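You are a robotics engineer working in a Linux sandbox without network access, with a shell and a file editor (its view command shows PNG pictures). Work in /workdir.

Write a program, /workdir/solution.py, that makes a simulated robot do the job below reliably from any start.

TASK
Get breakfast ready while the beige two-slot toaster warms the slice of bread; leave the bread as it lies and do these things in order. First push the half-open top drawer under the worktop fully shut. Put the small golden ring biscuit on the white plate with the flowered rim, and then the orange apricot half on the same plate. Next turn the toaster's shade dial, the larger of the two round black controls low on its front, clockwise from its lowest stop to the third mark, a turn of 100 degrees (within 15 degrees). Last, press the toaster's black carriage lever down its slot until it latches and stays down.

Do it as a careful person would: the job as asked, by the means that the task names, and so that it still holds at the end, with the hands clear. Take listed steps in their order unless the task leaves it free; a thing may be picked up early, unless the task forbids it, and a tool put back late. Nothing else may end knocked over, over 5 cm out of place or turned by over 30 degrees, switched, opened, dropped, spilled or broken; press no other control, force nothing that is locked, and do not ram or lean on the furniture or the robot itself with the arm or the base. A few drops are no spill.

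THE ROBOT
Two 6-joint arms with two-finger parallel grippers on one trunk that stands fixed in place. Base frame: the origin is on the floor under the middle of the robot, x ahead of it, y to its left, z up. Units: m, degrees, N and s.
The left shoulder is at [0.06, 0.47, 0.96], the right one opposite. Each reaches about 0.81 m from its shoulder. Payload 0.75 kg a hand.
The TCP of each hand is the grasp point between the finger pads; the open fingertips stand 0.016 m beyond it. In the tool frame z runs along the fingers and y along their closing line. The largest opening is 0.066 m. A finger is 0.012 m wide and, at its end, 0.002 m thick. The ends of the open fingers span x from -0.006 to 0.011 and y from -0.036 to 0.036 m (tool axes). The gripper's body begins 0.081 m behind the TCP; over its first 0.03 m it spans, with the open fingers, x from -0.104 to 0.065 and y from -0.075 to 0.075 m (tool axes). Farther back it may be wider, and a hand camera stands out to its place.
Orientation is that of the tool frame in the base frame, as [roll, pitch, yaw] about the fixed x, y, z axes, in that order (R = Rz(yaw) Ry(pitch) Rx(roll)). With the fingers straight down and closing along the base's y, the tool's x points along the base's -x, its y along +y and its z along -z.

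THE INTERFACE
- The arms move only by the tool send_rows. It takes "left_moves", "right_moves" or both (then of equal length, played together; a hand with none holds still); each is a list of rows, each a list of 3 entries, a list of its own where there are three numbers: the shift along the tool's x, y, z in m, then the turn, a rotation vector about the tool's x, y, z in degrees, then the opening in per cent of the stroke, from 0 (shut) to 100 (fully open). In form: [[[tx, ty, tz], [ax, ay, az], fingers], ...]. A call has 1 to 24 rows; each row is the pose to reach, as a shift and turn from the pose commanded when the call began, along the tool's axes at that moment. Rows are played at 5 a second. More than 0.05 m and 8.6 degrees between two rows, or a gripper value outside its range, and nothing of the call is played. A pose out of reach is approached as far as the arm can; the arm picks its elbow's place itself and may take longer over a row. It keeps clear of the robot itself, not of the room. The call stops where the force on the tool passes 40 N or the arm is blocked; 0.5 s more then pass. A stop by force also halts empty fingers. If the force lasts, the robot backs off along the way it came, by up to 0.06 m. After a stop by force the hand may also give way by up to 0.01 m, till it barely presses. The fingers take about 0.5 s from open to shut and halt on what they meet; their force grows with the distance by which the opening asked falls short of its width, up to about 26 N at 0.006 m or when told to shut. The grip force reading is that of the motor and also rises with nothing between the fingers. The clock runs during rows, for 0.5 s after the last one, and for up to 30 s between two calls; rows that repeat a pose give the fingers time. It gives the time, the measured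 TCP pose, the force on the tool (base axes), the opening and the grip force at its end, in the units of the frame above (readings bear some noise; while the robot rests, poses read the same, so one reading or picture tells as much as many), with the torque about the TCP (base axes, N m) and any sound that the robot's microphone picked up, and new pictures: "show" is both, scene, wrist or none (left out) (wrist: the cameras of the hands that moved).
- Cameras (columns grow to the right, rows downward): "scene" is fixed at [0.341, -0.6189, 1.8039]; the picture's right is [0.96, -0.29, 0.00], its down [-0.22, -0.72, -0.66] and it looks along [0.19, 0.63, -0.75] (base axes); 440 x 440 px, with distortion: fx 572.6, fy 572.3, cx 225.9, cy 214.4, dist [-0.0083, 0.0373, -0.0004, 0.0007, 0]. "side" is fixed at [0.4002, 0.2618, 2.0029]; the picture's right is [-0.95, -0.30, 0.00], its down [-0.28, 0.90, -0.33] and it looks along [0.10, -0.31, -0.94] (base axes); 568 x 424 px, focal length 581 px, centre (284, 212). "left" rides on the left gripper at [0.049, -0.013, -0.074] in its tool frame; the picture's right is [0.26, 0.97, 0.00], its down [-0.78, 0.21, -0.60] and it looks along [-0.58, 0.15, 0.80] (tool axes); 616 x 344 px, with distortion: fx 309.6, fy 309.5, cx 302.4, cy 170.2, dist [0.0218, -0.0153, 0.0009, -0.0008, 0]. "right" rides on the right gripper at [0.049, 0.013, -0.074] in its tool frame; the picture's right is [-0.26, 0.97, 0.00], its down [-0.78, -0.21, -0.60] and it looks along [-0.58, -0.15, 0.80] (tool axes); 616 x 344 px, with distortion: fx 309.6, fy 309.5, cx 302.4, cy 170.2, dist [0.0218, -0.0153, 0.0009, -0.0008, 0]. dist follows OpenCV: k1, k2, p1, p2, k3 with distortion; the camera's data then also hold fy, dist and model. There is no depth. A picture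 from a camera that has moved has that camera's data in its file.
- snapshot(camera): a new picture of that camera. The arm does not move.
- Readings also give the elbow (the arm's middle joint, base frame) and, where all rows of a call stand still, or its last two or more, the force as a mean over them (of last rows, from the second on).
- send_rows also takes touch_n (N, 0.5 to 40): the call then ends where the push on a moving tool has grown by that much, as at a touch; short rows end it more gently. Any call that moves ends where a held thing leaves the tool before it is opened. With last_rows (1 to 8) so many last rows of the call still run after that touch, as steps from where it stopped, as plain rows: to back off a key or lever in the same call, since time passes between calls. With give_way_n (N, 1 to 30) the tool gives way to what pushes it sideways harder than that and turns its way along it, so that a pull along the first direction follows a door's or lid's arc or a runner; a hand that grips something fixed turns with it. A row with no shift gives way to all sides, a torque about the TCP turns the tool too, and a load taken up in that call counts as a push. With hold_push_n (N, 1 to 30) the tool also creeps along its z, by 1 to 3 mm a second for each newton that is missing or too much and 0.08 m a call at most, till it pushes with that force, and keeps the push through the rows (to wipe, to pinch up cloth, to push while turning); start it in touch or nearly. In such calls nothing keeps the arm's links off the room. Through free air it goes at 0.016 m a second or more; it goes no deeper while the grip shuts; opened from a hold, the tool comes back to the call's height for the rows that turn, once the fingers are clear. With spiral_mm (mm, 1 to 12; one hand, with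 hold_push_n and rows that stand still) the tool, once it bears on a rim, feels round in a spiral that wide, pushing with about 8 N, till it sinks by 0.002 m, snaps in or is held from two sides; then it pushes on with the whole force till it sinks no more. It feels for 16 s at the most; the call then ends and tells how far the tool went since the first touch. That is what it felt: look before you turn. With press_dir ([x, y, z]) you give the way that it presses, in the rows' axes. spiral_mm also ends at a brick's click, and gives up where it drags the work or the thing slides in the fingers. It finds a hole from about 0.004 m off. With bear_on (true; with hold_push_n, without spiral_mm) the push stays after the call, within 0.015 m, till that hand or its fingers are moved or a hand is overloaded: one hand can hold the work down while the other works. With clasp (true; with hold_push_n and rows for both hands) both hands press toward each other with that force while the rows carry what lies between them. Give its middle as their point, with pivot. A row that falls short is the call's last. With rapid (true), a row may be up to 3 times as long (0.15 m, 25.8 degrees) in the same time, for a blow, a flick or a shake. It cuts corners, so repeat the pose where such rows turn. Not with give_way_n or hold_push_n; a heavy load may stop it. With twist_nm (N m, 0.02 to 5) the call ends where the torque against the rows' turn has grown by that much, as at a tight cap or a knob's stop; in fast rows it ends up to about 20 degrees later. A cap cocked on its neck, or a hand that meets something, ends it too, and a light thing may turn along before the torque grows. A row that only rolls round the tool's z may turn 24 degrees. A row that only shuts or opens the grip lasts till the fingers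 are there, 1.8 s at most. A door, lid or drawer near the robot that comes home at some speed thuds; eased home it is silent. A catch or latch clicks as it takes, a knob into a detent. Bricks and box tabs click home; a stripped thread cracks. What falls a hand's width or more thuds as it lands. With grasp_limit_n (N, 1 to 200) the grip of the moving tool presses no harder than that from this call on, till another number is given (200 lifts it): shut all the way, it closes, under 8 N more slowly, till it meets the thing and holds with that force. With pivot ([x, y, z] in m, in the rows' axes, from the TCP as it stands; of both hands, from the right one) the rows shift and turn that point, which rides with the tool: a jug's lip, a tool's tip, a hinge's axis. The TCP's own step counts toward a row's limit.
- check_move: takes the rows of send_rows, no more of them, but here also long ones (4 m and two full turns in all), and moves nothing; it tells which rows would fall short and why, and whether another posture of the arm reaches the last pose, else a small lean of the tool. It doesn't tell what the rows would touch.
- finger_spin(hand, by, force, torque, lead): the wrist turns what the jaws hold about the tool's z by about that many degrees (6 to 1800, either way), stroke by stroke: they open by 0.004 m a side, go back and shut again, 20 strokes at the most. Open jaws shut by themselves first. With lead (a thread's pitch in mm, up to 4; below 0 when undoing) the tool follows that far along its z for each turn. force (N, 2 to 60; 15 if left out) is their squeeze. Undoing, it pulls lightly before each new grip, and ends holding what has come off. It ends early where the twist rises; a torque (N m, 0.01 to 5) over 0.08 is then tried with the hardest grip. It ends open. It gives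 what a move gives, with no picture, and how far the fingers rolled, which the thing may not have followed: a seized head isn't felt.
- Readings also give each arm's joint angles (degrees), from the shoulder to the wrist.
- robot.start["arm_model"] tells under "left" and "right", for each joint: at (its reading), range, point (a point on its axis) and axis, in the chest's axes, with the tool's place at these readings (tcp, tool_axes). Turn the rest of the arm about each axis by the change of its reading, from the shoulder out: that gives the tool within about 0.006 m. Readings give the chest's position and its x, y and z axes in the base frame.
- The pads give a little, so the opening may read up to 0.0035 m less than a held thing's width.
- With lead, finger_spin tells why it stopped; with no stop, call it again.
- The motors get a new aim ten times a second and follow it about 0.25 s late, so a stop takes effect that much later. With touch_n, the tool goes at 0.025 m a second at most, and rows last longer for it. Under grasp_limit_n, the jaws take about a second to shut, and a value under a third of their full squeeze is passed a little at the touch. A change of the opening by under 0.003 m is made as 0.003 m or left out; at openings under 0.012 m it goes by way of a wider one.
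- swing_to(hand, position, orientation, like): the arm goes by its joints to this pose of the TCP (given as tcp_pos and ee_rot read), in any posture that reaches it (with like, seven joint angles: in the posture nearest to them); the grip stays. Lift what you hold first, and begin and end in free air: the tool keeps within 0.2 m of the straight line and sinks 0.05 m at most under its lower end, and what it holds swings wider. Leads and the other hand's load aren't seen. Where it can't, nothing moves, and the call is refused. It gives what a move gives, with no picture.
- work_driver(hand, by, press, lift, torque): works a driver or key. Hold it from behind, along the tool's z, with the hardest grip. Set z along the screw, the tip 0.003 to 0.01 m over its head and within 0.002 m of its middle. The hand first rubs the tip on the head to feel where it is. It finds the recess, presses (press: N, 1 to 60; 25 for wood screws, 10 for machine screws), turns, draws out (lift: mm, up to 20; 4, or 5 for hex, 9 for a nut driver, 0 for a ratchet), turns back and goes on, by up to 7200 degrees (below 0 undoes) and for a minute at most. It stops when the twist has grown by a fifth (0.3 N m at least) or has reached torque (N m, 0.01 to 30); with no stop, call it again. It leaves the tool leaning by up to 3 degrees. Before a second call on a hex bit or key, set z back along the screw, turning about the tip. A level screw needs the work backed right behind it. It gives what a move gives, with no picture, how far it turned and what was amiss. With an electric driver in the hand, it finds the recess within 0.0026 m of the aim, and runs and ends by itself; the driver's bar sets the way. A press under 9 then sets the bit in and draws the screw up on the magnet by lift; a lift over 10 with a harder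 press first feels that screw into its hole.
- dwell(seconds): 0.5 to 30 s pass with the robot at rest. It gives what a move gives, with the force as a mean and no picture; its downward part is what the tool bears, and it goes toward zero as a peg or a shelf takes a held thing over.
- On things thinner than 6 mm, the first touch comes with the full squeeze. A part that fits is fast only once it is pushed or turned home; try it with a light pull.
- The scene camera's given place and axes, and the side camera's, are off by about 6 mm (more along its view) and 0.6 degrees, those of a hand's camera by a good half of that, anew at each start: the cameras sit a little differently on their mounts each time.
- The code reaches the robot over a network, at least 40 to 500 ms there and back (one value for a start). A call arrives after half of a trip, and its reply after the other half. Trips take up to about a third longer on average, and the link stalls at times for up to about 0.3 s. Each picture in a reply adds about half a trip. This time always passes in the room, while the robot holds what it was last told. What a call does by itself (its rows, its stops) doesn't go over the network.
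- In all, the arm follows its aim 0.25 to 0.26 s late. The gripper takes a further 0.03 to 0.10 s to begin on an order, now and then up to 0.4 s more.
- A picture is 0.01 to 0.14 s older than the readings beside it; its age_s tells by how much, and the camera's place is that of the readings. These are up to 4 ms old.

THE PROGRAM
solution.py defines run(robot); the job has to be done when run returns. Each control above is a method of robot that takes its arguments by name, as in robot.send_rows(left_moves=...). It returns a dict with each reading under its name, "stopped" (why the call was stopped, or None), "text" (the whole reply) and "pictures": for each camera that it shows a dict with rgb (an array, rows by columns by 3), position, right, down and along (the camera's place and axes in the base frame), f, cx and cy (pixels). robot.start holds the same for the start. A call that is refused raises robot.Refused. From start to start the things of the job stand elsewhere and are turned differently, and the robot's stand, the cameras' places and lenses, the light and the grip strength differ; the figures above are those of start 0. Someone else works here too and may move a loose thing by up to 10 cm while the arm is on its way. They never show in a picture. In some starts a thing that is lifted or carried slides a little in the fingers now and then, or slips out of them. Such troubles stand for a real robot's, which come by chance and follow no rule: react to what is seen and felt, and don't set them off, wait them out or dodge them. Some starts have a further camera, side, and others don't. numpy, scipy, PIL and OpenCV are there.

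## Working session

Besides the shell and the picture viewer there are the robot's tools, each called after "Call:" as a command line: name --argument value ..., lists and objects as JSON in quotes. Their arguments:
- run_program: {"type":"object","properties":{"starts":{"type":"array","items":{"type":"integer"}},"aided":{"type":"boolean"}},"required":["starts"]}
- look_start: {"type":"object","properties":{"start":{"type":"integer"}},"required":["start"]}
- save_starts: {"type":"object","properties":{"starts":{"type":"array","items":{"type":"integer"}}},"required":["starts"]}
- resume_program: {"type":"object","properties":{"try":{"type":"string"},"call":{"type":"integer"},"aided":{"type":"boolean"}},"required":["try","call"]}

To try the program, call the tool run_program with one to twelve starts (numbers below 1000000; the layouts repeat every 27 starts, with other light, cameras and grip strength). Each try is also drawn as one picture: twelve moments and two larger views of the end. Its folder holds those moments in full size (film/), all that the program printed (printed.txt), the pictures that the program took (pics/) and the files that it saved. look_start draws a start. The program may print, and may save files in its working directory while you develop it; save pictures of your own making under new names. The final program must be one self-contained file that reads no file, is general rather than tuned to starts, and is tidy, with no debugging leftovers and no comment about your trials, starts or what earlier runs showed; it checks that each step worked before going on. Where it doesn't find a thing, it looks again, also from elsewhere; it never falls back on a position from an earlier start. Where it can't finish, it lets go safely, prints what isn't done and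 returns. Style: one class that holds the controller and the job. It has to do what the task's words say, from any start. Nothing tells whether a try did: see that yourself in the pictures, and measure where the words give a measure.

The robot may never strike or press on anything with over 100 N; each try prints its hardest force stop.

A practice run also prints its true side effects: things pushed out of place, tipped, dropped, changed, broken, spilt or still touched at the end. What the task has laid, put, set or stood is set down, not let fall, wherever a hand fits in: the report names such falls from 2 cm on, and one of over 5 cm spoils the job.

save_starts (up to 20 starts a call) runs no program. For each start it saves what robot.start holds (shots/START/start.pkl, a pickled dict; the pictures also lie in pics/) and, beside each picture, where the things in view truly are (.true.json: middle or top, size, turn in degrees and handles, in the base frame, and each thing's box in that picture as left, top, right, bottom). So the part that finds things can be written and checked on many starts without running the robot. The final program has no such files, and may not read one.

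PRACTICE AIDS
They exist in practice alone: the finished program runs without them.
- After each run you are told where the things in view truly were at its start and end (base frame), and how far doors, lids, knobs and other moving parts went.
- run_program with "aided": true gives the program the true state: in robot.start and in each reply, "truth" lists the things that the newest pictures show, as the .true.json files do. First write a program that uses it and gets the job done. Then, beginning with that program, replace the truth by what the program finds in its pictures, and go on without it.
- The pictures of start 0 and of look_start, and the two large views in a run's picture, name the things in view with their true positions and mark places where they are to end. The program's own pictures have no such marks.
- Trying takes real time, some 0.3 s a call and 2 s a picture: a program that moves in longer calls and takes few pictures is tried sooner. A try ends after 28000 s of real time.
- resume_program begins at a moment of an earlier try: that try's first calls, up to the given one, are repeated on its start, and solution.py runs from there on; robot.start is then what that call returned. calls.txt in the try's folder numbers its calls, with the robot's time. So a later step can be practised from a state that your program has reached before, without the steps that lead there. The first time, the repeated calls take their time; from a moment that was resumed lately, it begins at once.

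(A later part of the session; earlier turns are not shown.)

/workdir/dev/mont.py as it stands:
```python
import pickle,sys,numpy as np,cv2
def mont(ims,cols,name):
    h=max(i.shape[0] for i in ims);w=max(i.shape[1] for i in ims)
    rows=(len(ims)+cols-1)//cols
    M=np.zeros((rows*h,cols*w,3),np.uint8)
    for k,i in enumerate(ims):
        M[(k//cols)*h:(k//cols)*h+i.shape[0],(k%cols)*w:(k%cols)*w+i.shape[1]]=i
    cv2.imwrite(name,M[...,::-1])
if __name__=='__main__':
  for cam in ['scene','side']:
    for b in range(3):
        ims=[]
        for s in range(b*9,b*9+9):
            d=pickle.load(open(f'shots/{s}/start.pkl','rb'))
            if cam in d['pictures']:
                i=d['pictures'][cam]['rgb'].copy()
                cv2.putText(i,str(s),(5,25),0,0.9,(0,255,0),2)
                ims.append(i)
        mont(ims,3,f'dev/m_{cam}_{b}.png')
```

View /workdir/dev/a.png

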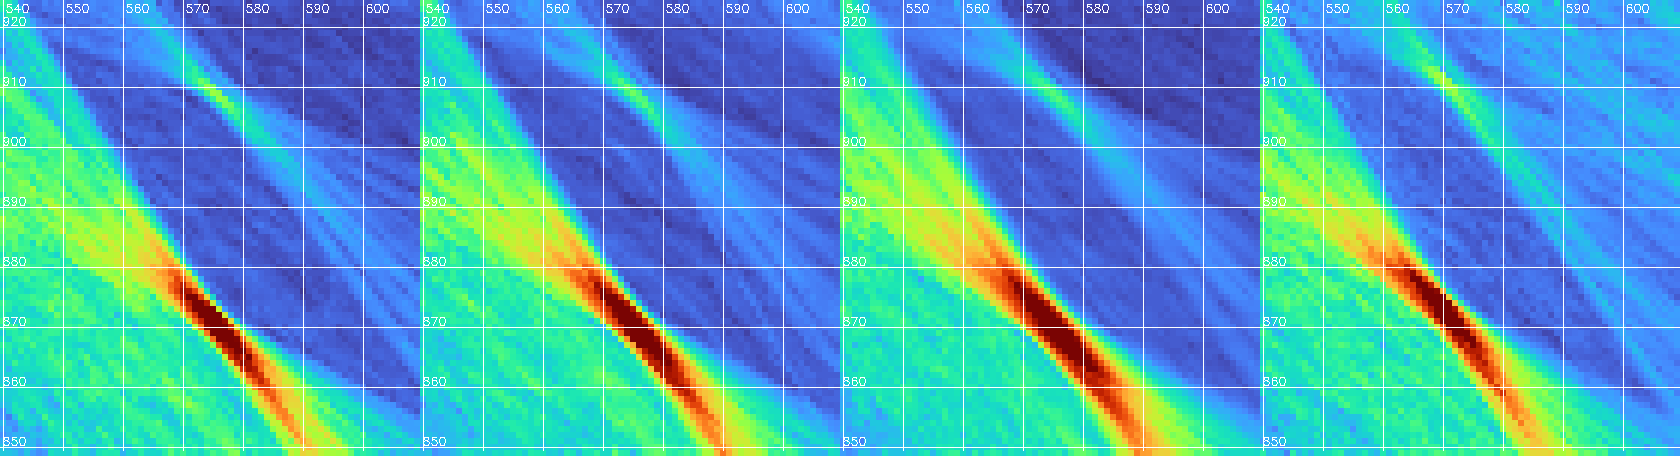

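```bash
cd /workdir; cat dev/src/a_head.py
```

```text
"""Breakfast: shut the drawer, plate the biscuit and the apricot, set the dial, press the lever.

The joint readings and the hand cameras' mounts are a little off, so each arm first calibrates
itself from pictures of the room. Things are then found roughly with the fixed cameras and
exactly with the camera of the hand that is to touch them. Lengths are in m, angles in degrees.
"""
from types import SimpleNamespace as Record

import cv2
import numpy as np
from scipy.optimize import least_squares
from scipy.spatial.transform import Rotation

# The arms.
JOINTS = [0, 1, 3, 4, 5, 6]  # the readings that belong to real joints
REACH = 0.601  # from the shoulder to the wrist's centre
WRIST = 0.2  # from the wrist's centre to the TCP
# How far each joint rests from its aim after it has moved up, and after it has moved down.
LAG_UP = np.array([-0.15, 0.1, -0.15, -0.2, -0.25, -0.22])
LAG_DOWN = np.array([0.15, 2.6, 0.95, 0.2, 0.4, 0.22])
# Spread of the unknowns: six joint offsets, the camera's shift (mm) and the camera's turn.
SPREAD = np.array([1.3, 0.4, 0.4, 3, 1.5, 3.5, 3.5, 3.5, 3.5, 0.25, 0.25, 0.25])

# The hand, in tool axes.
STROKE = 0.066
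N0=12
TIP_CORNER = np.array([0.0079, 0.0335, 0.016])  # of an open finger, on the camera's side

# Free poses of the left hand, mirrored for the right: x, y, z, heading, tilt, roll.
PARK = (0.30, 0.47, 1.15, 0, 5, 0)
SURVEY = [(0.33, 0.56, 1.10, -25, 15, 0), (0.36, 0.44, 1.05, -10, 20, 35),
          (0.34, 0.32, 1.00, -10, 5, -25), (0.36, 0.20, 0.97, 0, 15, 0),
          (0.40, 0.12, 1.08, 10, 10, 0), (0.46, 0.20, 1.12, -15, 25, -35),
          (0.48, 0.32, 1.06, -25, 30, 20), (0.42, 0.42, 1.16, -15, 20, 0)]

# The kitchen.
TOP = 0.91  # height of the worktop
UP = np.array([0.0, 0.0, 1.0])
PLATE_RADIUS, PLATE_RIM, PLATE_FLOOR = 0.10, 0.021, 0.005
DIAL_WIDTH, DIAL_LENGTH, BUTTON_LENGTH, PADDLE_LENGTH = 0.022, 0.012, 0.006, 0.026


def turn(vector):
    """Rotation matrix of a rotation vector."""
    return cv2.Rodrigues(np.radians(np.asarray(vector, float)))[0]


def turn_vector(matrix):
    return Rotation.from_matrix(matrix).as_rotvec(degrees=True)


def hand_axes(heading, tilt, roll=0):
    """Tool axes with the fingers tilted from straight down toward a heading, camera below."""
    return turn([0, 0, heading]) @ turn([0, 180 - tilt, 0]) @ turn([0, 0, roll])


def unit(v):
    return v / np.linalg.norm(v, axis=-1, keepdims=True)


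def bearing(v):
    return np.degrees(np.arctan2(v[1], v[0]))


def apart(a, b):
    """Level distance between two places."""
    return np.linalg.norm((a - b)[..., :2], axis=-1)


class Breakfast:
    """The controller of both arms and the job. A step that can't be done raises RuntimeError."""

    def __init__(self, robot):
        self.robot = robot
        self.state = robot.start
        self.arms = self.left, self.right = self.new_arm('left', 1), self.new_arm('right', -1)
        self.fixed_cameras = [n for n in robot.start['pictures'] if n not in ('left', 'right')]

    # ---- Arm model

    def new_arm(self, name, side):
        model = self.state['arm_model'][name]
        chest = np.array(self.state['chest position'])
        points = np.array(model['point'])[JOINTS] + chest
        arm = Record(name=name, side=side, points=points, shoulder=points[1],
                     at=np.array(model['at'])[JOINTS], axes=unit(np.array(model['axis'])[JOINTS]),
                     tcp=np.array(model['tcp']) + chest,
                     tool=Rotation.from_matrix(np.transpose(model['tool_axes'])).as_matrix(),
                     errors=np.zeros(12), opening=STROKE, free=True)
        arm.aim = self.joints(arm)
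        place, axes, _ = self.forward(arm, arm.aim)
        view = self.new_view(self.state['pictures'][name])
        arm.mount = axes.T @ (view.place - place), axes.T @ view.axes
        return arm

    def joints(self, arm):
        return np.array(self.state[arm.name + '_joint angles'])[JOINTS]

    @staticmethod
    def forward(arm, q):
        """TCP, tool axes and Jacobian at these joint angles."""
        spin, shift, axes, points = np.eye(3), np.zeros(3), [], []
        for axis, point, angle in zip(arm.axes, arm.points, q - arm.at):
            axes.append(spin @ axis)
            points.append(spin @ point + shift)
            spin = spin @ turn(axis * angle)
            shift = points[-1] - spin @ point
        place = spin @ arm.tcp + shift
        return place, spin @ arm.tool, np.hstack([np.cross(axes, place - points), axes]).T

    def inverse(self, arm, place, axes, q):
        """The joint angles near q that give this pose."""
        for _ in range(100):
            now, now_axes, jacobian = self.forward(arm, q)
            miss = np.r_[place - now, np.radians(turn_vector(axes @ now_axes.T))]
            if np.abs(miss).max() < 2e-5:
                return q
            step = np.linalg.solve(jacobian.T @ jacobian + 1e-6 * np.eye(6), jacobian.T @ miss)
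            q = q + np.degrees(step * min(1, 0.25 / np.abs(step).max()))
        raise RuntimeError(f'the {arm.name} arm cannot reach {np.round(place, 2)}')

    @staticmethod
    def reaches(arm, place, axes):
        return np.linalg.norm(place - WRIST * axes[:, 2] - arm.shoulder) <= REACH

    def pose(self, arm):
        """Where the tool truly is."""
        return self.forward(arm, self.joints(arm) + arm.errors[:6])[:2]

    # ---- Motion

    def swing(self, arm, place, axes):
        """A long move through free air, by the joints, with the wrist unflipped."""
        seed = np.array([bearing(place - arm.shoulder), 10.0, 80, 0, 40, 0])
        q = (self.inverse(arm, place, axes, seed) + 180) % 360 - 180
        if abs(q[3]) > 90:
            q[3:] = q[3] - 180 * np.sign(q[3]), -q[4], q[5] - 180 * np.sign(q[5])
        q = self.inverse(arm, place, axes, q) - arm.errors[:6]
        place, axes, _ = self.forward(arm, q)
        self.state = self.robot.swing_to(
            hand=arm.name, position=place.tolist(), like=np.insert(q, 2, 0).tolist(),
            orientation=Rotation.from_matrix(axes).as_euler('xyz', degrees=True).tolist())
        arm.aim = q

    def station(self, arm, pose):
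        x, y, z, heading, tilt, roll = pose
        self.swing(arm, np.array([x, arm.side * y, z]),
                   hand_axes(arm.side * heading, tilt, arm.side * roll))

    # ---- Pictures

    @staticmethod
    def new_view(picture):
        """A picture with its camera, and its colours relative to the white things in it."""
        rgb = cv2.GaussianBlur(picture['rgb'].astype(np.float32), (0, 0), 0.7) + 4
        rgb /= np.median(rgb[rgb[..., 2] >= np.percentile(rgb[..., 2], 92)], axis=0)
        axes = np.c_[picture['right'], picture['down'], picture['along']]
        return Record(
            raw=picture['rgb'], red=rgb[..., 0], green=rgb[..., 1] / rgb[..., 0],
            yellow=1 - rgb[..., 2] / rgb[..., 0], free=np.ones(rgb.shape[:2], bool),
            place=np.array(picture['position']), axes=Rotation.from_matrix(axes).as_matrix(),
            lens=np.array([[picture['f'], 0, picture['cx']],
                           [0, picture.get('fy', picture['f']), picture['cy']], [0, 0, 1.0]]),
            warp=np.array(picture.get('dist', np.zeros(5)), float))

    def camera_pose(self, arm, view, errors):
        """Where the hand's camera truly was for a view, given the arm's errors."""
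        place, axes, _ = self.forward(arm, view.joints + errors[:6])
        return (place + axes @ (view.mount[0] + errors[6:9] / 1000),
                axes @ view.mount[1] @ turn(errors[9:]))

    def look(self, arm):
        """A new view from the hand's camera."""
        view = self.snapshot(arm.name)
        view.joints = self.joints(arm)
        place, axes, _ = self.forward(arm, view.joints)
        view.mount = axes.T @ (view.place - place), axes.T @ view.axes
        view.place, view.axes = self.camera_pose(arm, view, arm.errors)
        view.free = view.free & arm.free
        return view

    def snapshot(self, camera):
        return self.new_view(self.robot.snapshot(camera=camera)['pictures'][camera])

    @staticmethod
    def sights(view, pixels):
        """Directions of these pixels in the camera's own axes."""
        flat = cv2.undistortPoints(np.reshape(pixels, (-1, 1, 2)).astype(float), view.lens, view.warp)
        return unit(np.c_[flat[:, 0], np.ones(len(flat))])

    def rays(self, view, pixels):
        return self.sights(view, pixels) @ view.axes.T

    def on_plane(self, view, pixels, point, normal=UP):
        rays = self.rays(view, pixels)
        return view.place + rays * ((point - view.place) @ normal / (rays @ normal))[:, None]

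    @staticmethod
    def project(view, points):
        """Pixels of these points; far outside the picture for points beside or behind it."""
        local = (points - view.place) @ view.axes
        flat = local[..., :2] / np.maximum(local[..., 2:], 1e-6)
        radius2 = np.minimum((flat ** 2).sum(-1, keepdims=True), 1.6)
        flat *= 1 + radius2 * (view.warp[0] + radius2 * view.warp[1])
        return np.clip(flat * np.diag(view.lens)[:2] + view.lens[:2, 2], -1e4, 1e4)

    def sample(self, view, image, points):
        """The image's values at these points; NaN where they are not in sight."""
        pixels = self.project(view, points).astype(np.float32)
        image = np.where(view.free, image, np.nan).astype(np.float32)
        values = cv2.remap(image, pixels.reshape(len(pixels), -1, 2), None, cv2.INTER_LINEAR,
                           borderValue=np.nan)
        return values.reshape(points.shape[:-1])

    # ---- Calibration

    def calibrate(self, arm):
        """Surveys the room and fits the arm's errors so that all its views agree."""
        views = [self.look(arm)]
        for attempt in range(3):
            for pose in SURVEY:
                self.station(arm, np.add(pose, attempt * np.array([-0.02, 0.02, 0.02, 5, 4, 8])))
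                views.append(self.look(arm))
            if self.fit_errors(arm, views):
                break
        else:
            raise RuntimeError(f'the {arm.name} arm could not be calibrated')
        for view in views:
            view.place, view.axes = self.camera_pose(arm, view, arm.errors)
            view.free = arm.free
        arm.survey = views
        self.station(arm, PARK)

    def fit_errors(self, arm, views):
        """Fits arm.errors to matched features and to the fingertips; True if the fit is sound."""
        brightest = np.max([view.raw.max(axis=2) for view in views], axis=0)
        shade = cv2.GaussianBlur(brightest, (0, 0), 1) < 0.55 * np.percentile(brightest, 85)
        arm.free = cv2.dilate(shade.astype(np.uint8), np.ones((7, 7))) == 0
        first, second, sights_1, sights_2 = self.match(views, arm.free)
        corners = TIP_CORNER * [[1, -1, 1], [1, 1, 1]]
        corner_sights = self.fingertips(arm, views[0], brightest, corners)
        focal = views[0].lens[0, 0]

        def gaps(errors):
            """By how many pixels the two rays of each match miss each other."""
            places, axes = map(np.array, zip(*(self.camera_pose(arm, v, errors) for v in views)))
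            base = places[second] - places[first]
            ray_1 = np.einsum('nij,nj->ni', axes[first], sights_1)
            ray_2 = np.einsum('nij,nj->ni', axes[second], sights_2)
            normal_1, normal_2 = np.cross(base, ray_1), np.cross(base, ray_2)
            return focal * (normal_1 * ray_2).sum(1) / np.sqrt((normal_1 ** 2 + normal_2 ** 2).sum(1))

        def misfit(errors, scale):
            tips = unit(corners - arm.mount[0] - errors[6:9] / 1000) @ arm.mount[1] @ turn(errors[9:])
            gap = gaps(errors) / scale
            return np.r_[weights * gap / (1 + gap ** 2) ** 0.35,
                         focal * (tips - corner_sights).ravel() / 0.3, errors / SPREAD]

        _, pair, counts = np.unique(first * len(views) + second, return_inverse=True, return_counts=True)
        weights, errors = np.minimum(1, np.sqrt(N0 / counts[pair])), np.zeros(12)
        for scale in (16, 6, 2, 0.6):
            errors = least_squares(misfit, errors, x_scale=SPREAD, args=(scale,)).x
        arm.errors = errors
        fitting = np.abs(gaps(errors)) < 1
        return fitting.sum() >= 150 and fitting.mean() > 0.6

    def match(self, views, free):
        """Features seen in two views: both views' numbers and the feature's direction in each."""
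        sift, features = cv2.SIFT_create(contrastThreshold=0.015), []
        for number, view in enumerate(views):
            grey = cv2.GaussianBlur(cv2.cvtColor(view.raw, cv2.COLOR_RGB2GRAY), (0, 0), 0.6)
            keys, looks = sift.detectAndCompute(grey, cv2.erode(free.astype(np.uint8), np.ones((5, 5))))
            if len(keys) >= 12:
                features.append((number, self.sights(view, np.array([k.pt for k in keys]) - 0.25),
                                 np.sqrt(looks / looks.sum(axis=1, keepdims=True))))
        found = []
        for n, (first, sights_1, looks_1) in enumerate(features):
            for second, sights_2, looks_2 in features[n + 1:]:
                pairs = [(sights_1[best.queryIdx], sights_2[best.trainIdx])
                         for best, other in cv2.BFMatcher().knnMatch(looks_1, looks_2, k=2)
                         if best.distance < 0.75 * other.distance]
                if len(pairs) < 12:
                    continue
                a, b = np.swapaxes(pairs, 0, 1)
                _, agree = cv2.findEssentialMat(a[:, :2] / a[:, 2:], b[:, :2] / b[:, 2:], np.eye(3),
                                                cv2.RANSAC, 0.999, 1 / views[0].lens[0, 0])
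                if agree is not None and agree.sum() >= 12:
                    found += [(first, second, *pair) for pair, ok in zip(pairs, agree.ravel()) if ok]
        if not found:
            raise RuntimeError('the hand camera shows nothing to calibrate by')
        return map(np.array, zip(*found))

    def fingertips(self, arm, view, brightest, corners):
        """Directions of the fingertips' corners, which stay dark in every view."""
        mounted = Record(**{**vars(view), 'place': arm.mount[0], 'axes': arm.mount[1]})
        pixels = []
        for corner in corners:
            outward = np.array([1, -0.9 * np.sign(corner[1]), 0.3]) / 1000
            guess, beyond = self.project(mounted, np.array([corner, corner + outward]))
            patch = cv2.getRectSubPix(brightest.astype(np.float32), (101, 101), tuple(guess))
            patch = cv2.resize(patch, None, fx=4, fy=4, interpolation=cv2.INTER_CUBIC)
            dark = (patch < np.percentile(patch, [2, 75]).mean()).astype(np.uint8)
            _, labels, stats, _ = cv2.connectedComponentsWithStats(dark)
            finger = np.argwhere(labels == 1 + stats[1:, cv2.CC_STAT_AREA].argmax())[:, ::-1]
            finger = (finger + 0.5) / 4 - 50.5 + guess
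            lead = finger @ unit(beyond - guess)
            pixels.append(finger[lead > lead.max() - 1].mean(axis=0))
        return self.sights(view, pixels)
```

```bash
cd /workdir; cat dev/src/b_find.py
```

```text
    # ---- Finding things in views

    def foods(self, view, level=TOP):
        """The bite-sized golden things that lie on something white and are wholly in sight."""
        golden = (1 - view.green < 0.68 * view.yellow) & (view.red > 0.2) & view.free
        golden = np.where(golden, view.yellow, 0)
        peak = cv2.dilate(cv2.blur(golden, (2, 2)), np.ones((15, 15)))
        mask = ((golden > 0.66 * peak) & (peak > 0.48)).astype(np.uint8)
        mask = cv2.morphologyEx(mask, cv2.MORPH_CLOSE, np.ones((3, 3)))
        in_sight = cv2.erode(view.free.astype(np.uint8), np.ones((3, 3)), borderValue=0) > 0
        found = []
        for outline in cv2.findContours(mask, cv2.RETR_EXTERNAL, cv2.CHAIN_APPROX_NONE)[0]:
            hull = cv2.convexHull(outline)
            if cv2.contourArea(hull) < 40 or self.rays(view, hull)[:, 2].max() > -0.1:
                continue
            body = cv2.fillConvexPoly(np.zeros_like(mask), hull, 1)
            place = self.on_plane(view, np.argwhere(body).mean(axis=0)[::-1], (level + 0.007) * UP)[0]
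            sight = unit(place - view.place)
            across = unit(np.cross(sight, UP))
            rim = self.on_plane(view, hull, place, sight)
            width, depth = np.ptp(rim @ across), np.ptp(rim @ np.cross(across, sight))
            flesh = (body & mask) > 0
            yellow = np.median(view.yellow[flesh])
            if not (0.026 < width < 0.056 and 0.3 < depth / width < 1.5 and in_sight[body > 0].all()
                    and yellow > 0.48 and np.median(view.red[flesh]) > 0.45
                    and flesh.sum() > 0.45 * body.sum()
                    and self.surround(view, body, (view.yellow < 0.42) & (view.red > 0.25)) > 0.6
                    and min(apart(place, arm.shoulder) for arm in self.arms) < REACH + WRIST):
                continue
            inside, colour = cv2.distanceTransform(body, cv2.DIST_L2, 3), view.yellow * view.red
            core = np.percentile(colour[inside > 0.6 * inside.max()], 20) / np.median(colour[flesh])
            found.append(Record(place=place, ring=core < 0.62 or yellow < 0.65,core=core,yellow=yellow))
        return found

    @staticmethod
    def surround(view, body, wanted):
        """The share of wanted pixels round a shape."""
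        band = (cv2.dilate(body, np.ones((11, 11))) > cv2.dilate(body, np.ones((7, 7)))) & view.free
        return wanted[band].sum() / max(band.sum(), 1)

    def plate_in(self, view, near, radius):
        """The middle of the plate's rim, which is whiter than the worktop, or None."""
        angles = np.linspace(0, 2 * np.pi, 60, endpoint=False)
        circle = np.c_[np.cos(angles), np.sin(angles), 0 * angles]
        tint = np.where(view.red > 0.3, view.yellow, np.maximum(view.yellow, 0.15))
        best = np.r_[near[:2], TOP + PLATE_RIM]
        for span, step, margin in ((radius, 0.006, 0.007), (0.008, 0.001, 0.003)):
            shifts = np.arange(-span, span + 1e-6, step)
            middles = best + np.stack(np.meshgrid(shifts, shifts, [0]), axis=-1).reshape(-1, 1, 3)
            inner, outer = (self.sample(view, tint, middles + (PLATE_RADIUS + d) * circle)
                            for d in (-margin, margin))
            steps = np.where(inner < 0.1, np.clip((outer - inner) / 0.06, -1, 1), -0.3)
            seen = np.isfinite(inner + outer)
            scores = np.where(seen, steps, 0).sum(axis=1) / np.maximum(seen.sum(axis=1), 40)
            best = middles[scores.argmax(), 0]
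            if span == radius: self.dbg=scores.max(), scores[apart(middles[:,0],best)>.04].max() if radius>.05 else 0, seen[scores.argmax()].mean()
        return best

    @staticmethod
    def black_parts(view):
        """What is much darker than the surface round it."""
        surface = cv2.morphologyEx(view.red, cv2.MORPH_CLOSE, np.ones((75, 75)))
        return (view.red < 0.42 * surface).astype(np.uint8)

    def on_beige(self, view, mask):
        """Hull, middle and area of each convex shape in the mask that has beige round it."""
        beige = (view.yellow > 0.15) & (view.green > 0.78) & (view.green < 1.02) & (view.red > 0.2)
        for outline in cv2.findContours(mask, cv2.RETR_LIST, cv2.CHAIN_APPROX_NONE)[0]:
            hull = cv2.convexHull(outline)
            area = cv2.contourArea(hull)
            if area > 25 and cv2.contourArea(outline) > 0.8 * area:
                body = cv2.fillConvexPoly(np.zeros_like(mask), hull, 1)
                if mask[body > 0].mean() > 0.75 and self.surround(view, body, beige) > 0.65:
                    yield hull, np.argwhere(body).mean(axis=0)[::-1], body.sum()

    def controls_in(self, view):
        """The toaster's dial, with the smaller button level beside it, or None."""
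        knobs = []
        for hull, pixel, area in self.on_beige(view, self.black_parts(view)):
            ray = self.rays(view, pixel)[0]
            rim = np.linalg.norm(self.rays(view, hull) - ray, axis=1)
            if rim.min() > 0.62 * rim.max():
                width = 2 * np.sqrt(area / np.pi * (ray @ view.axes[:, 2]) ** 3) / view.lens[0, 0]
                knobs.append(Record(hull=hull, pixel=pixel, ray=ray, width=width))
        for dial in knobs:
            place = view.place + dial.ray * DIAL_WIDTH / dial.width
            for button in knobs:
                beside = view.place + button.ray * DIAL_WIDTH / dial.width - place
                if (1.4 < dial.width / button.width < 2.6 and 0.03 < np.linalg.norm(beside) < 0.08
                        and abs(beside[2]) < 0.025 and abs(place[2] - TOP - 0.04) < 0.05):
                    return Record(dial=dial, button=button, place=place)
        return None

    @staticmethod
    def crossing(views, rays):
        """The point nearest to all these rays, and by how much the worst of them misses it."""
        places = np.array([view.place for view in views])
        across = np.eye(3) - np.einsum('ni,nj->nij', rays, rays)
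        point = np.linalg.lstsq(across.sum(0), np.einsum('nij,nj->i', across, places), rcond=None)[0]
        return point, np.linalg.norm(np.einsum('nij,nj->ni', across, point - places), axis=1).max()

    def pointer_angle(self, view, knob, toaster):
        """Where the dial's white mark points, clockwise from straight up, or None."""
        body = cv2.erode(cv2.fillConvexPoly(np.zeros(view.red.shape, np.uint8), knob.hull, 1), np.ones((5, 5)))
        black, white = np.median(view.red[body > 0]), view.red[body > 0].max()
        if white < 2 * black:
            return None
        _, labels = cv2.connectedComponents(((view.red > (black + white) / 2) & (body > 0)).astype(np.uint8))
        mark = np.argwhere(labels == labels.flat[(view.red * body).argmax()])[:, ::-1]
        front = self.on_plane(view, knob.pixel, toaster.dial, toaster.inward)[0] - DIAL_LENGTH / 2 * toaster.inward
        spoke = self.on_plane(view, mark, front, toaster.inward).mean(axis=0) - front
        return np.degrees(np.arctan2(spoke @ np.cross(toaster.inward, UP), spoke[2]))

    def paddle_in(self, view, toaster):
        """The middle of the front of the lever's paddle, or None."""
        front = toaster.dial + (DIAL_LENGTH / 2 - PADDLE_LENGTH) * toaster.inward
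        across = np.cross(UP, toaster.inward)
        scale = view.lens[0, 0] / ((front + 0.08 * UP - view.place) @ view.axes[:, 2])
        slot = int(0.0075 * scale) // 2 * 2 + 1
        mask = cv2.morphologyEx(self.black_parts(view), cv2.MORPH_CLOSE, np.ones((3, 3)))
        mask = cv2.morphologyEx(mask, cv2.MORPH_OPEN, cv2.getStructuringElement(cv2.MORPH_ELLIPSE, (slot, slot)))
        for hull, pixel, _ in self.on_beige(view, mask):
            outline = self.on_plane(view, hull, front, toaster.inward)
            place = self.on_plane(view, pixel, front, toaster.inward)[0]
            if (0.024 < np.ptp(outline @ across) < 0.05 and np.ptp(outline[:, 2]) < 0.022
                    and 0.02 < place[2] - front[2] < 0.16 and abs((place - front) @ across) < 0.07):
                return place
        return None

    def lines_below_top(self, views):
        """Brightness that all views agree on, below the worktop, along lines that run left to right.

        Gives the place of the worktop's lower front edge and of the foremost handle (or None).
        """
        xs, ys, zs = np.arange(0.36, 0.72, 0.003), np.arange(-0.7, 0.7, 0.01), np.arange(TOP - 0.19, TOP - 0.005, 0.003)
        grid = np.stack(np.meshgrid(xs, ys, zs, indexing='ij'), axis=-1)
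        bars, edges = [], []
        for view in views:
            light = self.sample(view, view.red * (1 - view.yellow), grid)
            ridge = self.sample(view, cv2.morphologyEx(cv2.dilate(view.red, np.ones((3, 3))), cv2.MORPH_TOPHAT, np.ones((21, 21))), grid)
            bars.append(np.clip(ridge / 0.25, 0, 1) - 0.6)
            edges.append(np.clip((np.roll(light, -1, axis=2) - np.roll(light, 1, axis=2)) / 0.5, -1, 1))
        edge = np.nansum(edges, axis=(0, 2))[:, 1:-1]
        i, k = np.unravel_index(edge.argmax(), edge.shape)
        edge = np.array([xs[i], 0, zs[k + 1]])
        agreed = np.clip(np.nansum(np.where(np.array(bars) < 0, 2, 1) * bars, axis=0), 0, None)
        agreed[:, :, zs > edge[2] - 0.03] = 0
        lengths = agreed.sum(axis=1)
        i, k = np.unravel_index(lengths.argmax(), lengths.shape)
        self.dbg = lengths, agreed[i, :, k]
        return edge, np.array([xs[i], np.average(ys, weights=agreed[i, :, k] > 0.2), zs[k]])

    def level_near(self, views, place):
        """The worktop's height round a place: where its specks coincide in two views. May be None."""
        shifts = np.arange(-0.1, 0.1, 0.001)
        grid = np.r_[place[:2], TOP] + np.stack(np.meshgrid(shifts, shifts, [0]), axis=-1)[:, :, 0]
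        specks = []
        for view in views:
            detail = view.red / cv2.GaussianBlur(view.red, (0, 0), 4) - 1
            bare = (view.yellow < 0.35) & (view.red > 0.35) & (np.abs(detail) < 0.25)
            specks.append(np.where(cv2.erode(bare.astype(np.uint8), np.ones((13, 13))), np.clip(detail, -0.06, 0.06), np.nan))
        heights, scores = np.arange(-0.015, 0.0151, 0.0005), []
        for height in heights:
            a, b = (self.sample(view, image, grid + height * UP) for view, image in zip(views, specks))
            both = np.isfinite(a + b)
            scores.append(np.corrcoef(a[both], b[both])[0, 1] if both.sum() > 2000 else 0)
        self.dbg=np.array(scores)
        return TOP + heights[np.argmax(scores)]
```

```bash
cd /workdir; cat dev/hook.py; echo ------; cat dev/off.py; echo ------; cat dev/e6.py; echo -----; cat dev/show.py; ls dev; ls
```

```text
import pickle as _pk, time as _tm, traceback as _tb
np.set_printoptions(suppress=True,linewidth=200)
class Spy:
    def __init__(s,robot):
        s._r=robot; s.start=robot.start; s.Refused=robot.Refused; s.log=[('start',{},robot.start,None)]; s.job=None; s.out=open('out.txt','w')
    def __getattr__(s,name):
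        f=getattr(s._r,name)
        def call(**kw):
            import sys
            fr=sys._getframe(1); tags=[]
            while fr and len(tags)<4 and fr.f_code.co_name!='run': tags.append(fr.f_code.co_name); fr=fr.f_back
            rep=f(**kw); j=s.job
            s.log.append((name,kw,rep,(tags,{a.name:(a.errors.copy(),a.aim.copy()) for a in j.arms})))
            h=kw.get('hand') or ('left' if 'left_moves' in kw else 'right' if 'right_moves' in kw else None)
            if h:
                a=getattr(j,h); q=np.array(rep[h+'_joint angles'])[JOINTS]; p,R,_=j.forward(a,q+a.errors[:6])
                extra=[l[:90] for l in rep['text'].split('\n') if not l.startswith(('left','right','chest','time'))]
                tr=[t['now'] for t in rep.get('truth',[]) if t['name'] in('toaster lever','toaster browning dial','top right sink run drawer')]
                print(len(s.log)-1,h[0],'<'.join(tags),(p*1e3).round(1),'tilt',round(np.degrees(np.arccos(-R[2,2])),1),'F',np.round(rep[h+'_force']),'w',rep[h+'_gripper_width'],rep[h+'_finger_force'],*tr,*extra,file=s.out)
            else: print(len(s.log)-1,name,kw,'<'.join(tags),file=s.out)
            return rep
        return call
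def dbg(*a): print('   #',*[np.round(x,4) if isinstance(x,(np.ndarray,float)) else x for x in a],file=SPY.out)
def run(robot):
    global SPY
    SPY=Spy(robot); SPY.job=job=Breakfast(SPY)
    try: experiment(job)
    except Exception: print(_tb.format_exc()[-200:]); _tb.print_exc(file=SPY.out)
    finally:
        SPY.out.close(); _pk.dump(SPY.log,open('log.pkl','wb'))
------
import sys,glob,pickle,os,types,time,numpy as np,cv2
sys.path.insert(0,'/workdir/dev')
np.set_printoptions(suppress=True,linewidth=200)
S=types.ModuleType('S'); src=''.join(open(f).read() for f in sorted(glob.glob('/workdir/dev/src/*.py'))); exec(compile(src,'src','exec'),S.__dict__)
class Fake:
    Refused=Exception
    def __init__(s,L): s.L=L; s.start=L[0][2]; s.i=0
    def snapshot(s,camera): return s.L[s.i][2]
def runs(*ns): return [d for n in ns for d in sorted(glob.glob(f'/workdir/runs/{n:03d}_*'))]
def open_run(d,refit=False):
    L=pickle.load(open(d+'/log.pkl','rb')); F=Fake(L); j=S.Breakfast(F); V={'left':[],'right':[],'fixed':[]}
    for i,(name,kw,rep,info) in enumerate(L):
        F.i=i
        if name=='snapshot':
            c=kw['camera']
            v=j.look(getattr(j,c)) if c in V else j.snapshot(c); v.i=i; v.tags=info[0]; v.truth={t['name']:t for t in rep.get('truth',[])}; V[c if c in V else 'fixed'].append(v)
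        elif 'left_joint angles' in rep: j.state=rep
    for a in j.arms:
        sv=[v for v in V[a.name] if 'calibrate' in v.tags]
        if not sv: continue
        if refit: a.ok=j.fit_errors(a,sv)
        else:
            a.errors=L[-1][3][1][a.name][0]
            b=np.max([v.raw.max(axis=2) for v in sv],axis=0); a.free=cv2.dilate((cv2.GaussianBlur(b,(0,0),1)<.55*np.percentile(b,85)).astype(np.uint8),np.ones((7,7)))==0
        a.survey=sv
        for v in V[a.name]: v.place,v.axes=j.camera_pose(a,v,a.errors); v.free=a.free
    T={t['name']:t for t in L[0][2].get('truth',[])}
    return j,V,T,L
------
def experiment(j):
    T={t['name']:t for t in j.state['truth']}
    ap=np.array(T['apricot half']['centre']); bi=np.array(T['ring biscuit']['centre']); pl=np.array(T['floral plate']['centre']); d=np.array(T['toaster browning dial']['centre'])
    def view(arm,c,dist,el,tilt,daz=0):
        az=bearing(c-arm.shoulder)+daz; R=hand_axes(az,tilt); cam=c+turn([0,0,az])@[-np.cos(np.radians(el)),0,np.sin(np.radians(el))]*dist
        p=cam-R@arm.mount[0]
        while not j.reaches(arm,p,R): p=p-.005*turn([0,0,az])[:,0]
        j.swing(arm,p,R); j.look(arm)
    j.calibrate(j.right)
    a=j.right
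    view(a,pl,.33,35,30); view(a,ap,.22,45,25); view(a,ap,.16,33,45)
    view(a,d+[0,.03,.05],.26,12,45,-35); view(a,d+[0,.03,.05],.25,20,40,-5); view(a,d,.16,15,50,-30)
    j.station(a,PARK)
    a=j.left; j.calibrate(a)
    view(a,pl,.28,45,25); view(a,bi,.22,45,25); view(a,bi,.15,36,38)
    j.station(a,PARK)
    [j.snapshot(c) for c in j.fixed_cameras]
-----
import sys,glob,cv2,numpy as np
sys.path.insert(0,'/workdir/dev')
from mont import mont
# usage: show.py run_start cam cols scale idx...
a=sys.argv[1].split('_')
run=glob.glob(f'/workdir/runs/{int(a[0]):03d}_'+(f'start{a[1]}' if len(a)>1 else '*'))[0]; cam=sys.argv[2]; cols=int(sys.argv[3]); k=float(sys.argv[4])
fs=sorted(sum([glob.glob(f'{run}/pics/*_{c}.png') for c in cam.split(',')],[]))
if len(sys.argv)>5:
    S=set()
    for x in sys.argv[5:]:
        x=x.split('-'); S|=set(range(int(x[0]),int(x[-1])+1))
    fs=[f for f in fs if int(f.split('/')[-1][:3]) in S]
ims=[]
for f in fs:
    i=cv2.imread(f)[...,::-1]
    if f.endswith('left.png') or f.endswith('right.png'): i=i[::-1,::-1]
    i=cv2.resize(np.ascontiguousarray(i),None,fx=k,fy=k,interpolation=cv2.INTER_CUBIC if k>1 else cv2.INTER_AREA)
    cv2.putText(i,f.split('/')[-1][:5],(5,20),0,0.6,(0,255,0),2); ims.append(i)
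mont(ims,cols,'/workdir/dev/a.png')
D.pkl
a.png
ba.py
ba_4_0_right.pkl
ba_4_7_right.pkl
ba_4_9_right.pkl
cal.py
cam.py
e1.py
e2.py
e3.py
e4.py
e5.py
e6.py
hook.py
kin.py
lib0.py
lib1.py
m_scene_0.png
m_scene_1.png
m_scene_2.png
m_side_0.png
m_side_1.png
m_side_2.png
mont.py
off.py
plot.py
show.py
src
summ.py
t1.py
t10.py
t11.py
t12.py
t13.py
t14.py
t15.py
t16.py
t17.py
t18.py
t2.py
t3.py
t4.py
t5.py
t6.py
t7.py
t8.py
t9.py
z.py
dev
pics
runs
shots
solution.py
start0
```

```bash
cd /workdir; cat dev/lib1.py
```

```text
import pickle, numpy as np, cv2
from scipy.spatial.transform import Rotation
np.set_printoptions(suppress=True,linewidth=200)
JOINTS=[0,1,3,4,5,6]
LAG_LOW=np.array([-0.15,0.3,-0.2,-0.2,-0.25,-0.22]); LAG_HIGH=np.array([0.15,2.7,0.95,0.2,0.4,0.22])
def rot(v): return cv2.Rodrigues(np.radians(np.asarray(v,float)))[0]
def rotvec(R): return Rotation.from_matrix(R).as_rotvec(degrees=True)
def tool(az,tilt,roll=0): return rot([0,0,az])@rot([0,180-tilt,0])@rot([0,0,roll])
class Bot:
    def __init__(s,robot):
        s.r=robot; s.last=robot.start; s.log=[('start',robot.start,None)]; s.out=open('out.txt','w')
        s.m={}; s.cmd={}; s.off={}; s.grip={}
        for h in('left','right'):
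            m=robot.start['arm_model'][h]; c=np.array(robot.start['chest position']); ax=np.array(m['axis'])[JOINTS]
            s.m[h]=(np.array(m['at'])[JOINTS],np.array(m['point'])[JOINTS]+c,ax/np.linalg.norm(ax,axis=1)[:,None],np.array(m['tcp'])+c,Rotation.from_matrix(np.array(m['tool_axes']).T).as_matrix())
            s.cmd[h]=s.q(h); s.off[h]=np.zeros(6); s.grip[h]=100
    def q(s,h): return np.array(s.last[h+'_joint angles'])[JOINTS]
    def fk(s,h,q,jac=False):
        at,pt,ax,tcp,R0=s.m[h]; R=np.eye(3); t=np.zeros(3); A=[];P=[]
        for i in range(6):
            A.append(R@ax[i]); P.append(R@pt[i]+t); R=R@rot(ax[i]*(q[i]-at[i])); t=P[-1]-R@pt[i]
        p=R@tcp+t
        if jac: return p,R@R0,np.r_[np.cross(A,p-np.array(P)).T,np.array(A).T]
        return p,R@R0
    def ik(s,h,p,R,q):
        q=np.array(q,float)
        for _ in range(60):
            a,B,J=s.fk(h,q,True); e=np.r_[p-a,np.radians(rotvec(R@B.T))]
            if np.abs(e).max()<2e-5: return q
            d=np.linalg.solve(J.T@J+1e-5*np.eye(6),J.T@e); q+=np.degrees(d*min(1,.3/np.abs(d).max()))
        raise ValueError(f'out of reach {p}')
    def pose(s,h): return s.fk(h,s.q(h)+s.off[h])
    def note(s,tag,rep,h,goal=None):
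        s.last=rep; s.log.append((tag,rep,(h,s.cmd[h].copy())))
        p,R=s.pose(h)
        extra=[l for l in rep['text'].split('\n') if not l.startswith(('left','right','chest','time'))]
        tr={t['name'][8:13] if 'toaster' in t['name'] else 'drawer':t['now'] for t in rep.get('truth',[]) if t['name'] in('toaster lever','toaster browning dial','top right sink run drawer')}
        print(len(s.log)-1,tag,(p*1e3).round(1),'' if goal is None else ((p-goal)*1e3).round(1),'lag',(s.q(h)-s.cmd[h]).round(1),'F',np.round(rep[h+'_force']),'w',rep[h+'_gripper_width'],rep[h+'_finger_force'],*tr.values(),*extra,file=s.out)
    def swing(s,h,p,R):
        q=s.ik(h,np.array(p),R,s.q(h)); like=np.zeros(7); like[JOINTS]=q
        rep=s.r.swing_to(hand=h,position=list(map(float,p)),orientation=Rotation.from_matrix(R).as_euler('xyz',degrees=True).tolist(),like=like.tolist())
        s.cmd[h]=q; s.note('swing',rep,h)
    def line(s,h,p,R=None,step=0.02,turn=6):
        p0,R0=s.pose(h); R=R0 if R is None else R; p=np.array(p,float); rv=rotvec(R0.T@R)
        n=max(1,int(np.ceil(max(np.linalg.norm(p-p0)/step,np.linalg.norm(rv)/turn))))
        return [(p0+(p-p0)*k/n,R0@rot(rv*k/n)) for k in range(1,n+1)]
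    def follow(s,h,poses,tag='move',hold=0,**kw):
        q=s.q(h); lag=q-s.cmd[h]; aims=[]; at=q.copy()
        for p,R in poses:
            q=s.ik(h,p,R,q+s.off[h])-s.off[h]; d=q-at
            lag=np.where(d>0.1,LAG_LOW,np.where(d<-0.1,LAG_HIGH,np.clip(lag,LAG_LOW,LAG_HIGH))); at=np.where(np.abs(d)>0.1,q,at)
            aims.append(q-lag)
        return s.send(h,aims+aims[-1:]*hold,tag,poses[-1][0],**kw)
    def move(s,h,p,R=None,step=0.02,turn=6,**kw): return s.follow(h,s.line(h,p,R,step,turn),**kw)
    def send(s,h,aims,tag,goal=None,grip=None,show=None,**kw):
        if grip is not None: s.grip[h]=grip
        full=[]; a=s.cmd[h]
        for b in aims:
            (p0,R0),(p1,R1)=s.fk(h,a),s.fk(h,b)
            n=max(1,int(np.ceil(max(np.linalg.norm(p1-p0)/0.045,np.linalg.norm(rotvec(R0.T@R1))/8))))
            full+=[a+(b-a)*k/n for k in range(1,n+1)]; a=b
        while full:
            part,full=full[:24],full[24:]; p0,R0=s.fk(h,s.cmd[h]); rows=[]
            for q in part:
                p,R=s.fk(h,q); rows.append([(R0.T@(p-p0)).tolist(),rotvec(R0.T@R).tolist(),s.grip[h]])
            k=dict(kw)
            if show and not full: k['show']=show
            rep=s.r.send_rows(**{h+'_moves':rows},**k); s.cmd[h]=part[-1]
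            if rep['stopped']: s.last=rep; s.cmd[h]=s.q(h)
            s.note(tag,rep,h,goal)
            if rep['stopped']: break
        return rep
    def shove(s,h,d,n=1,tag='shove',**kw):
        p,R=s.fk(h,s.cmd[h])
        return s.send(h,[s.ik(h,p+np.array(d)*k/n,R,s.cmd[h]) for k in range(1,n+1)],tag,**kw)
    def hands(s,h,g,n=3,**kw): return s.send(h,[s.cmd[h]]*n,'grip',grip=g,**kw)
    def save(s):
        s.out.close(); pickle.dump(s.log,open('log.pkl','wb'))
```

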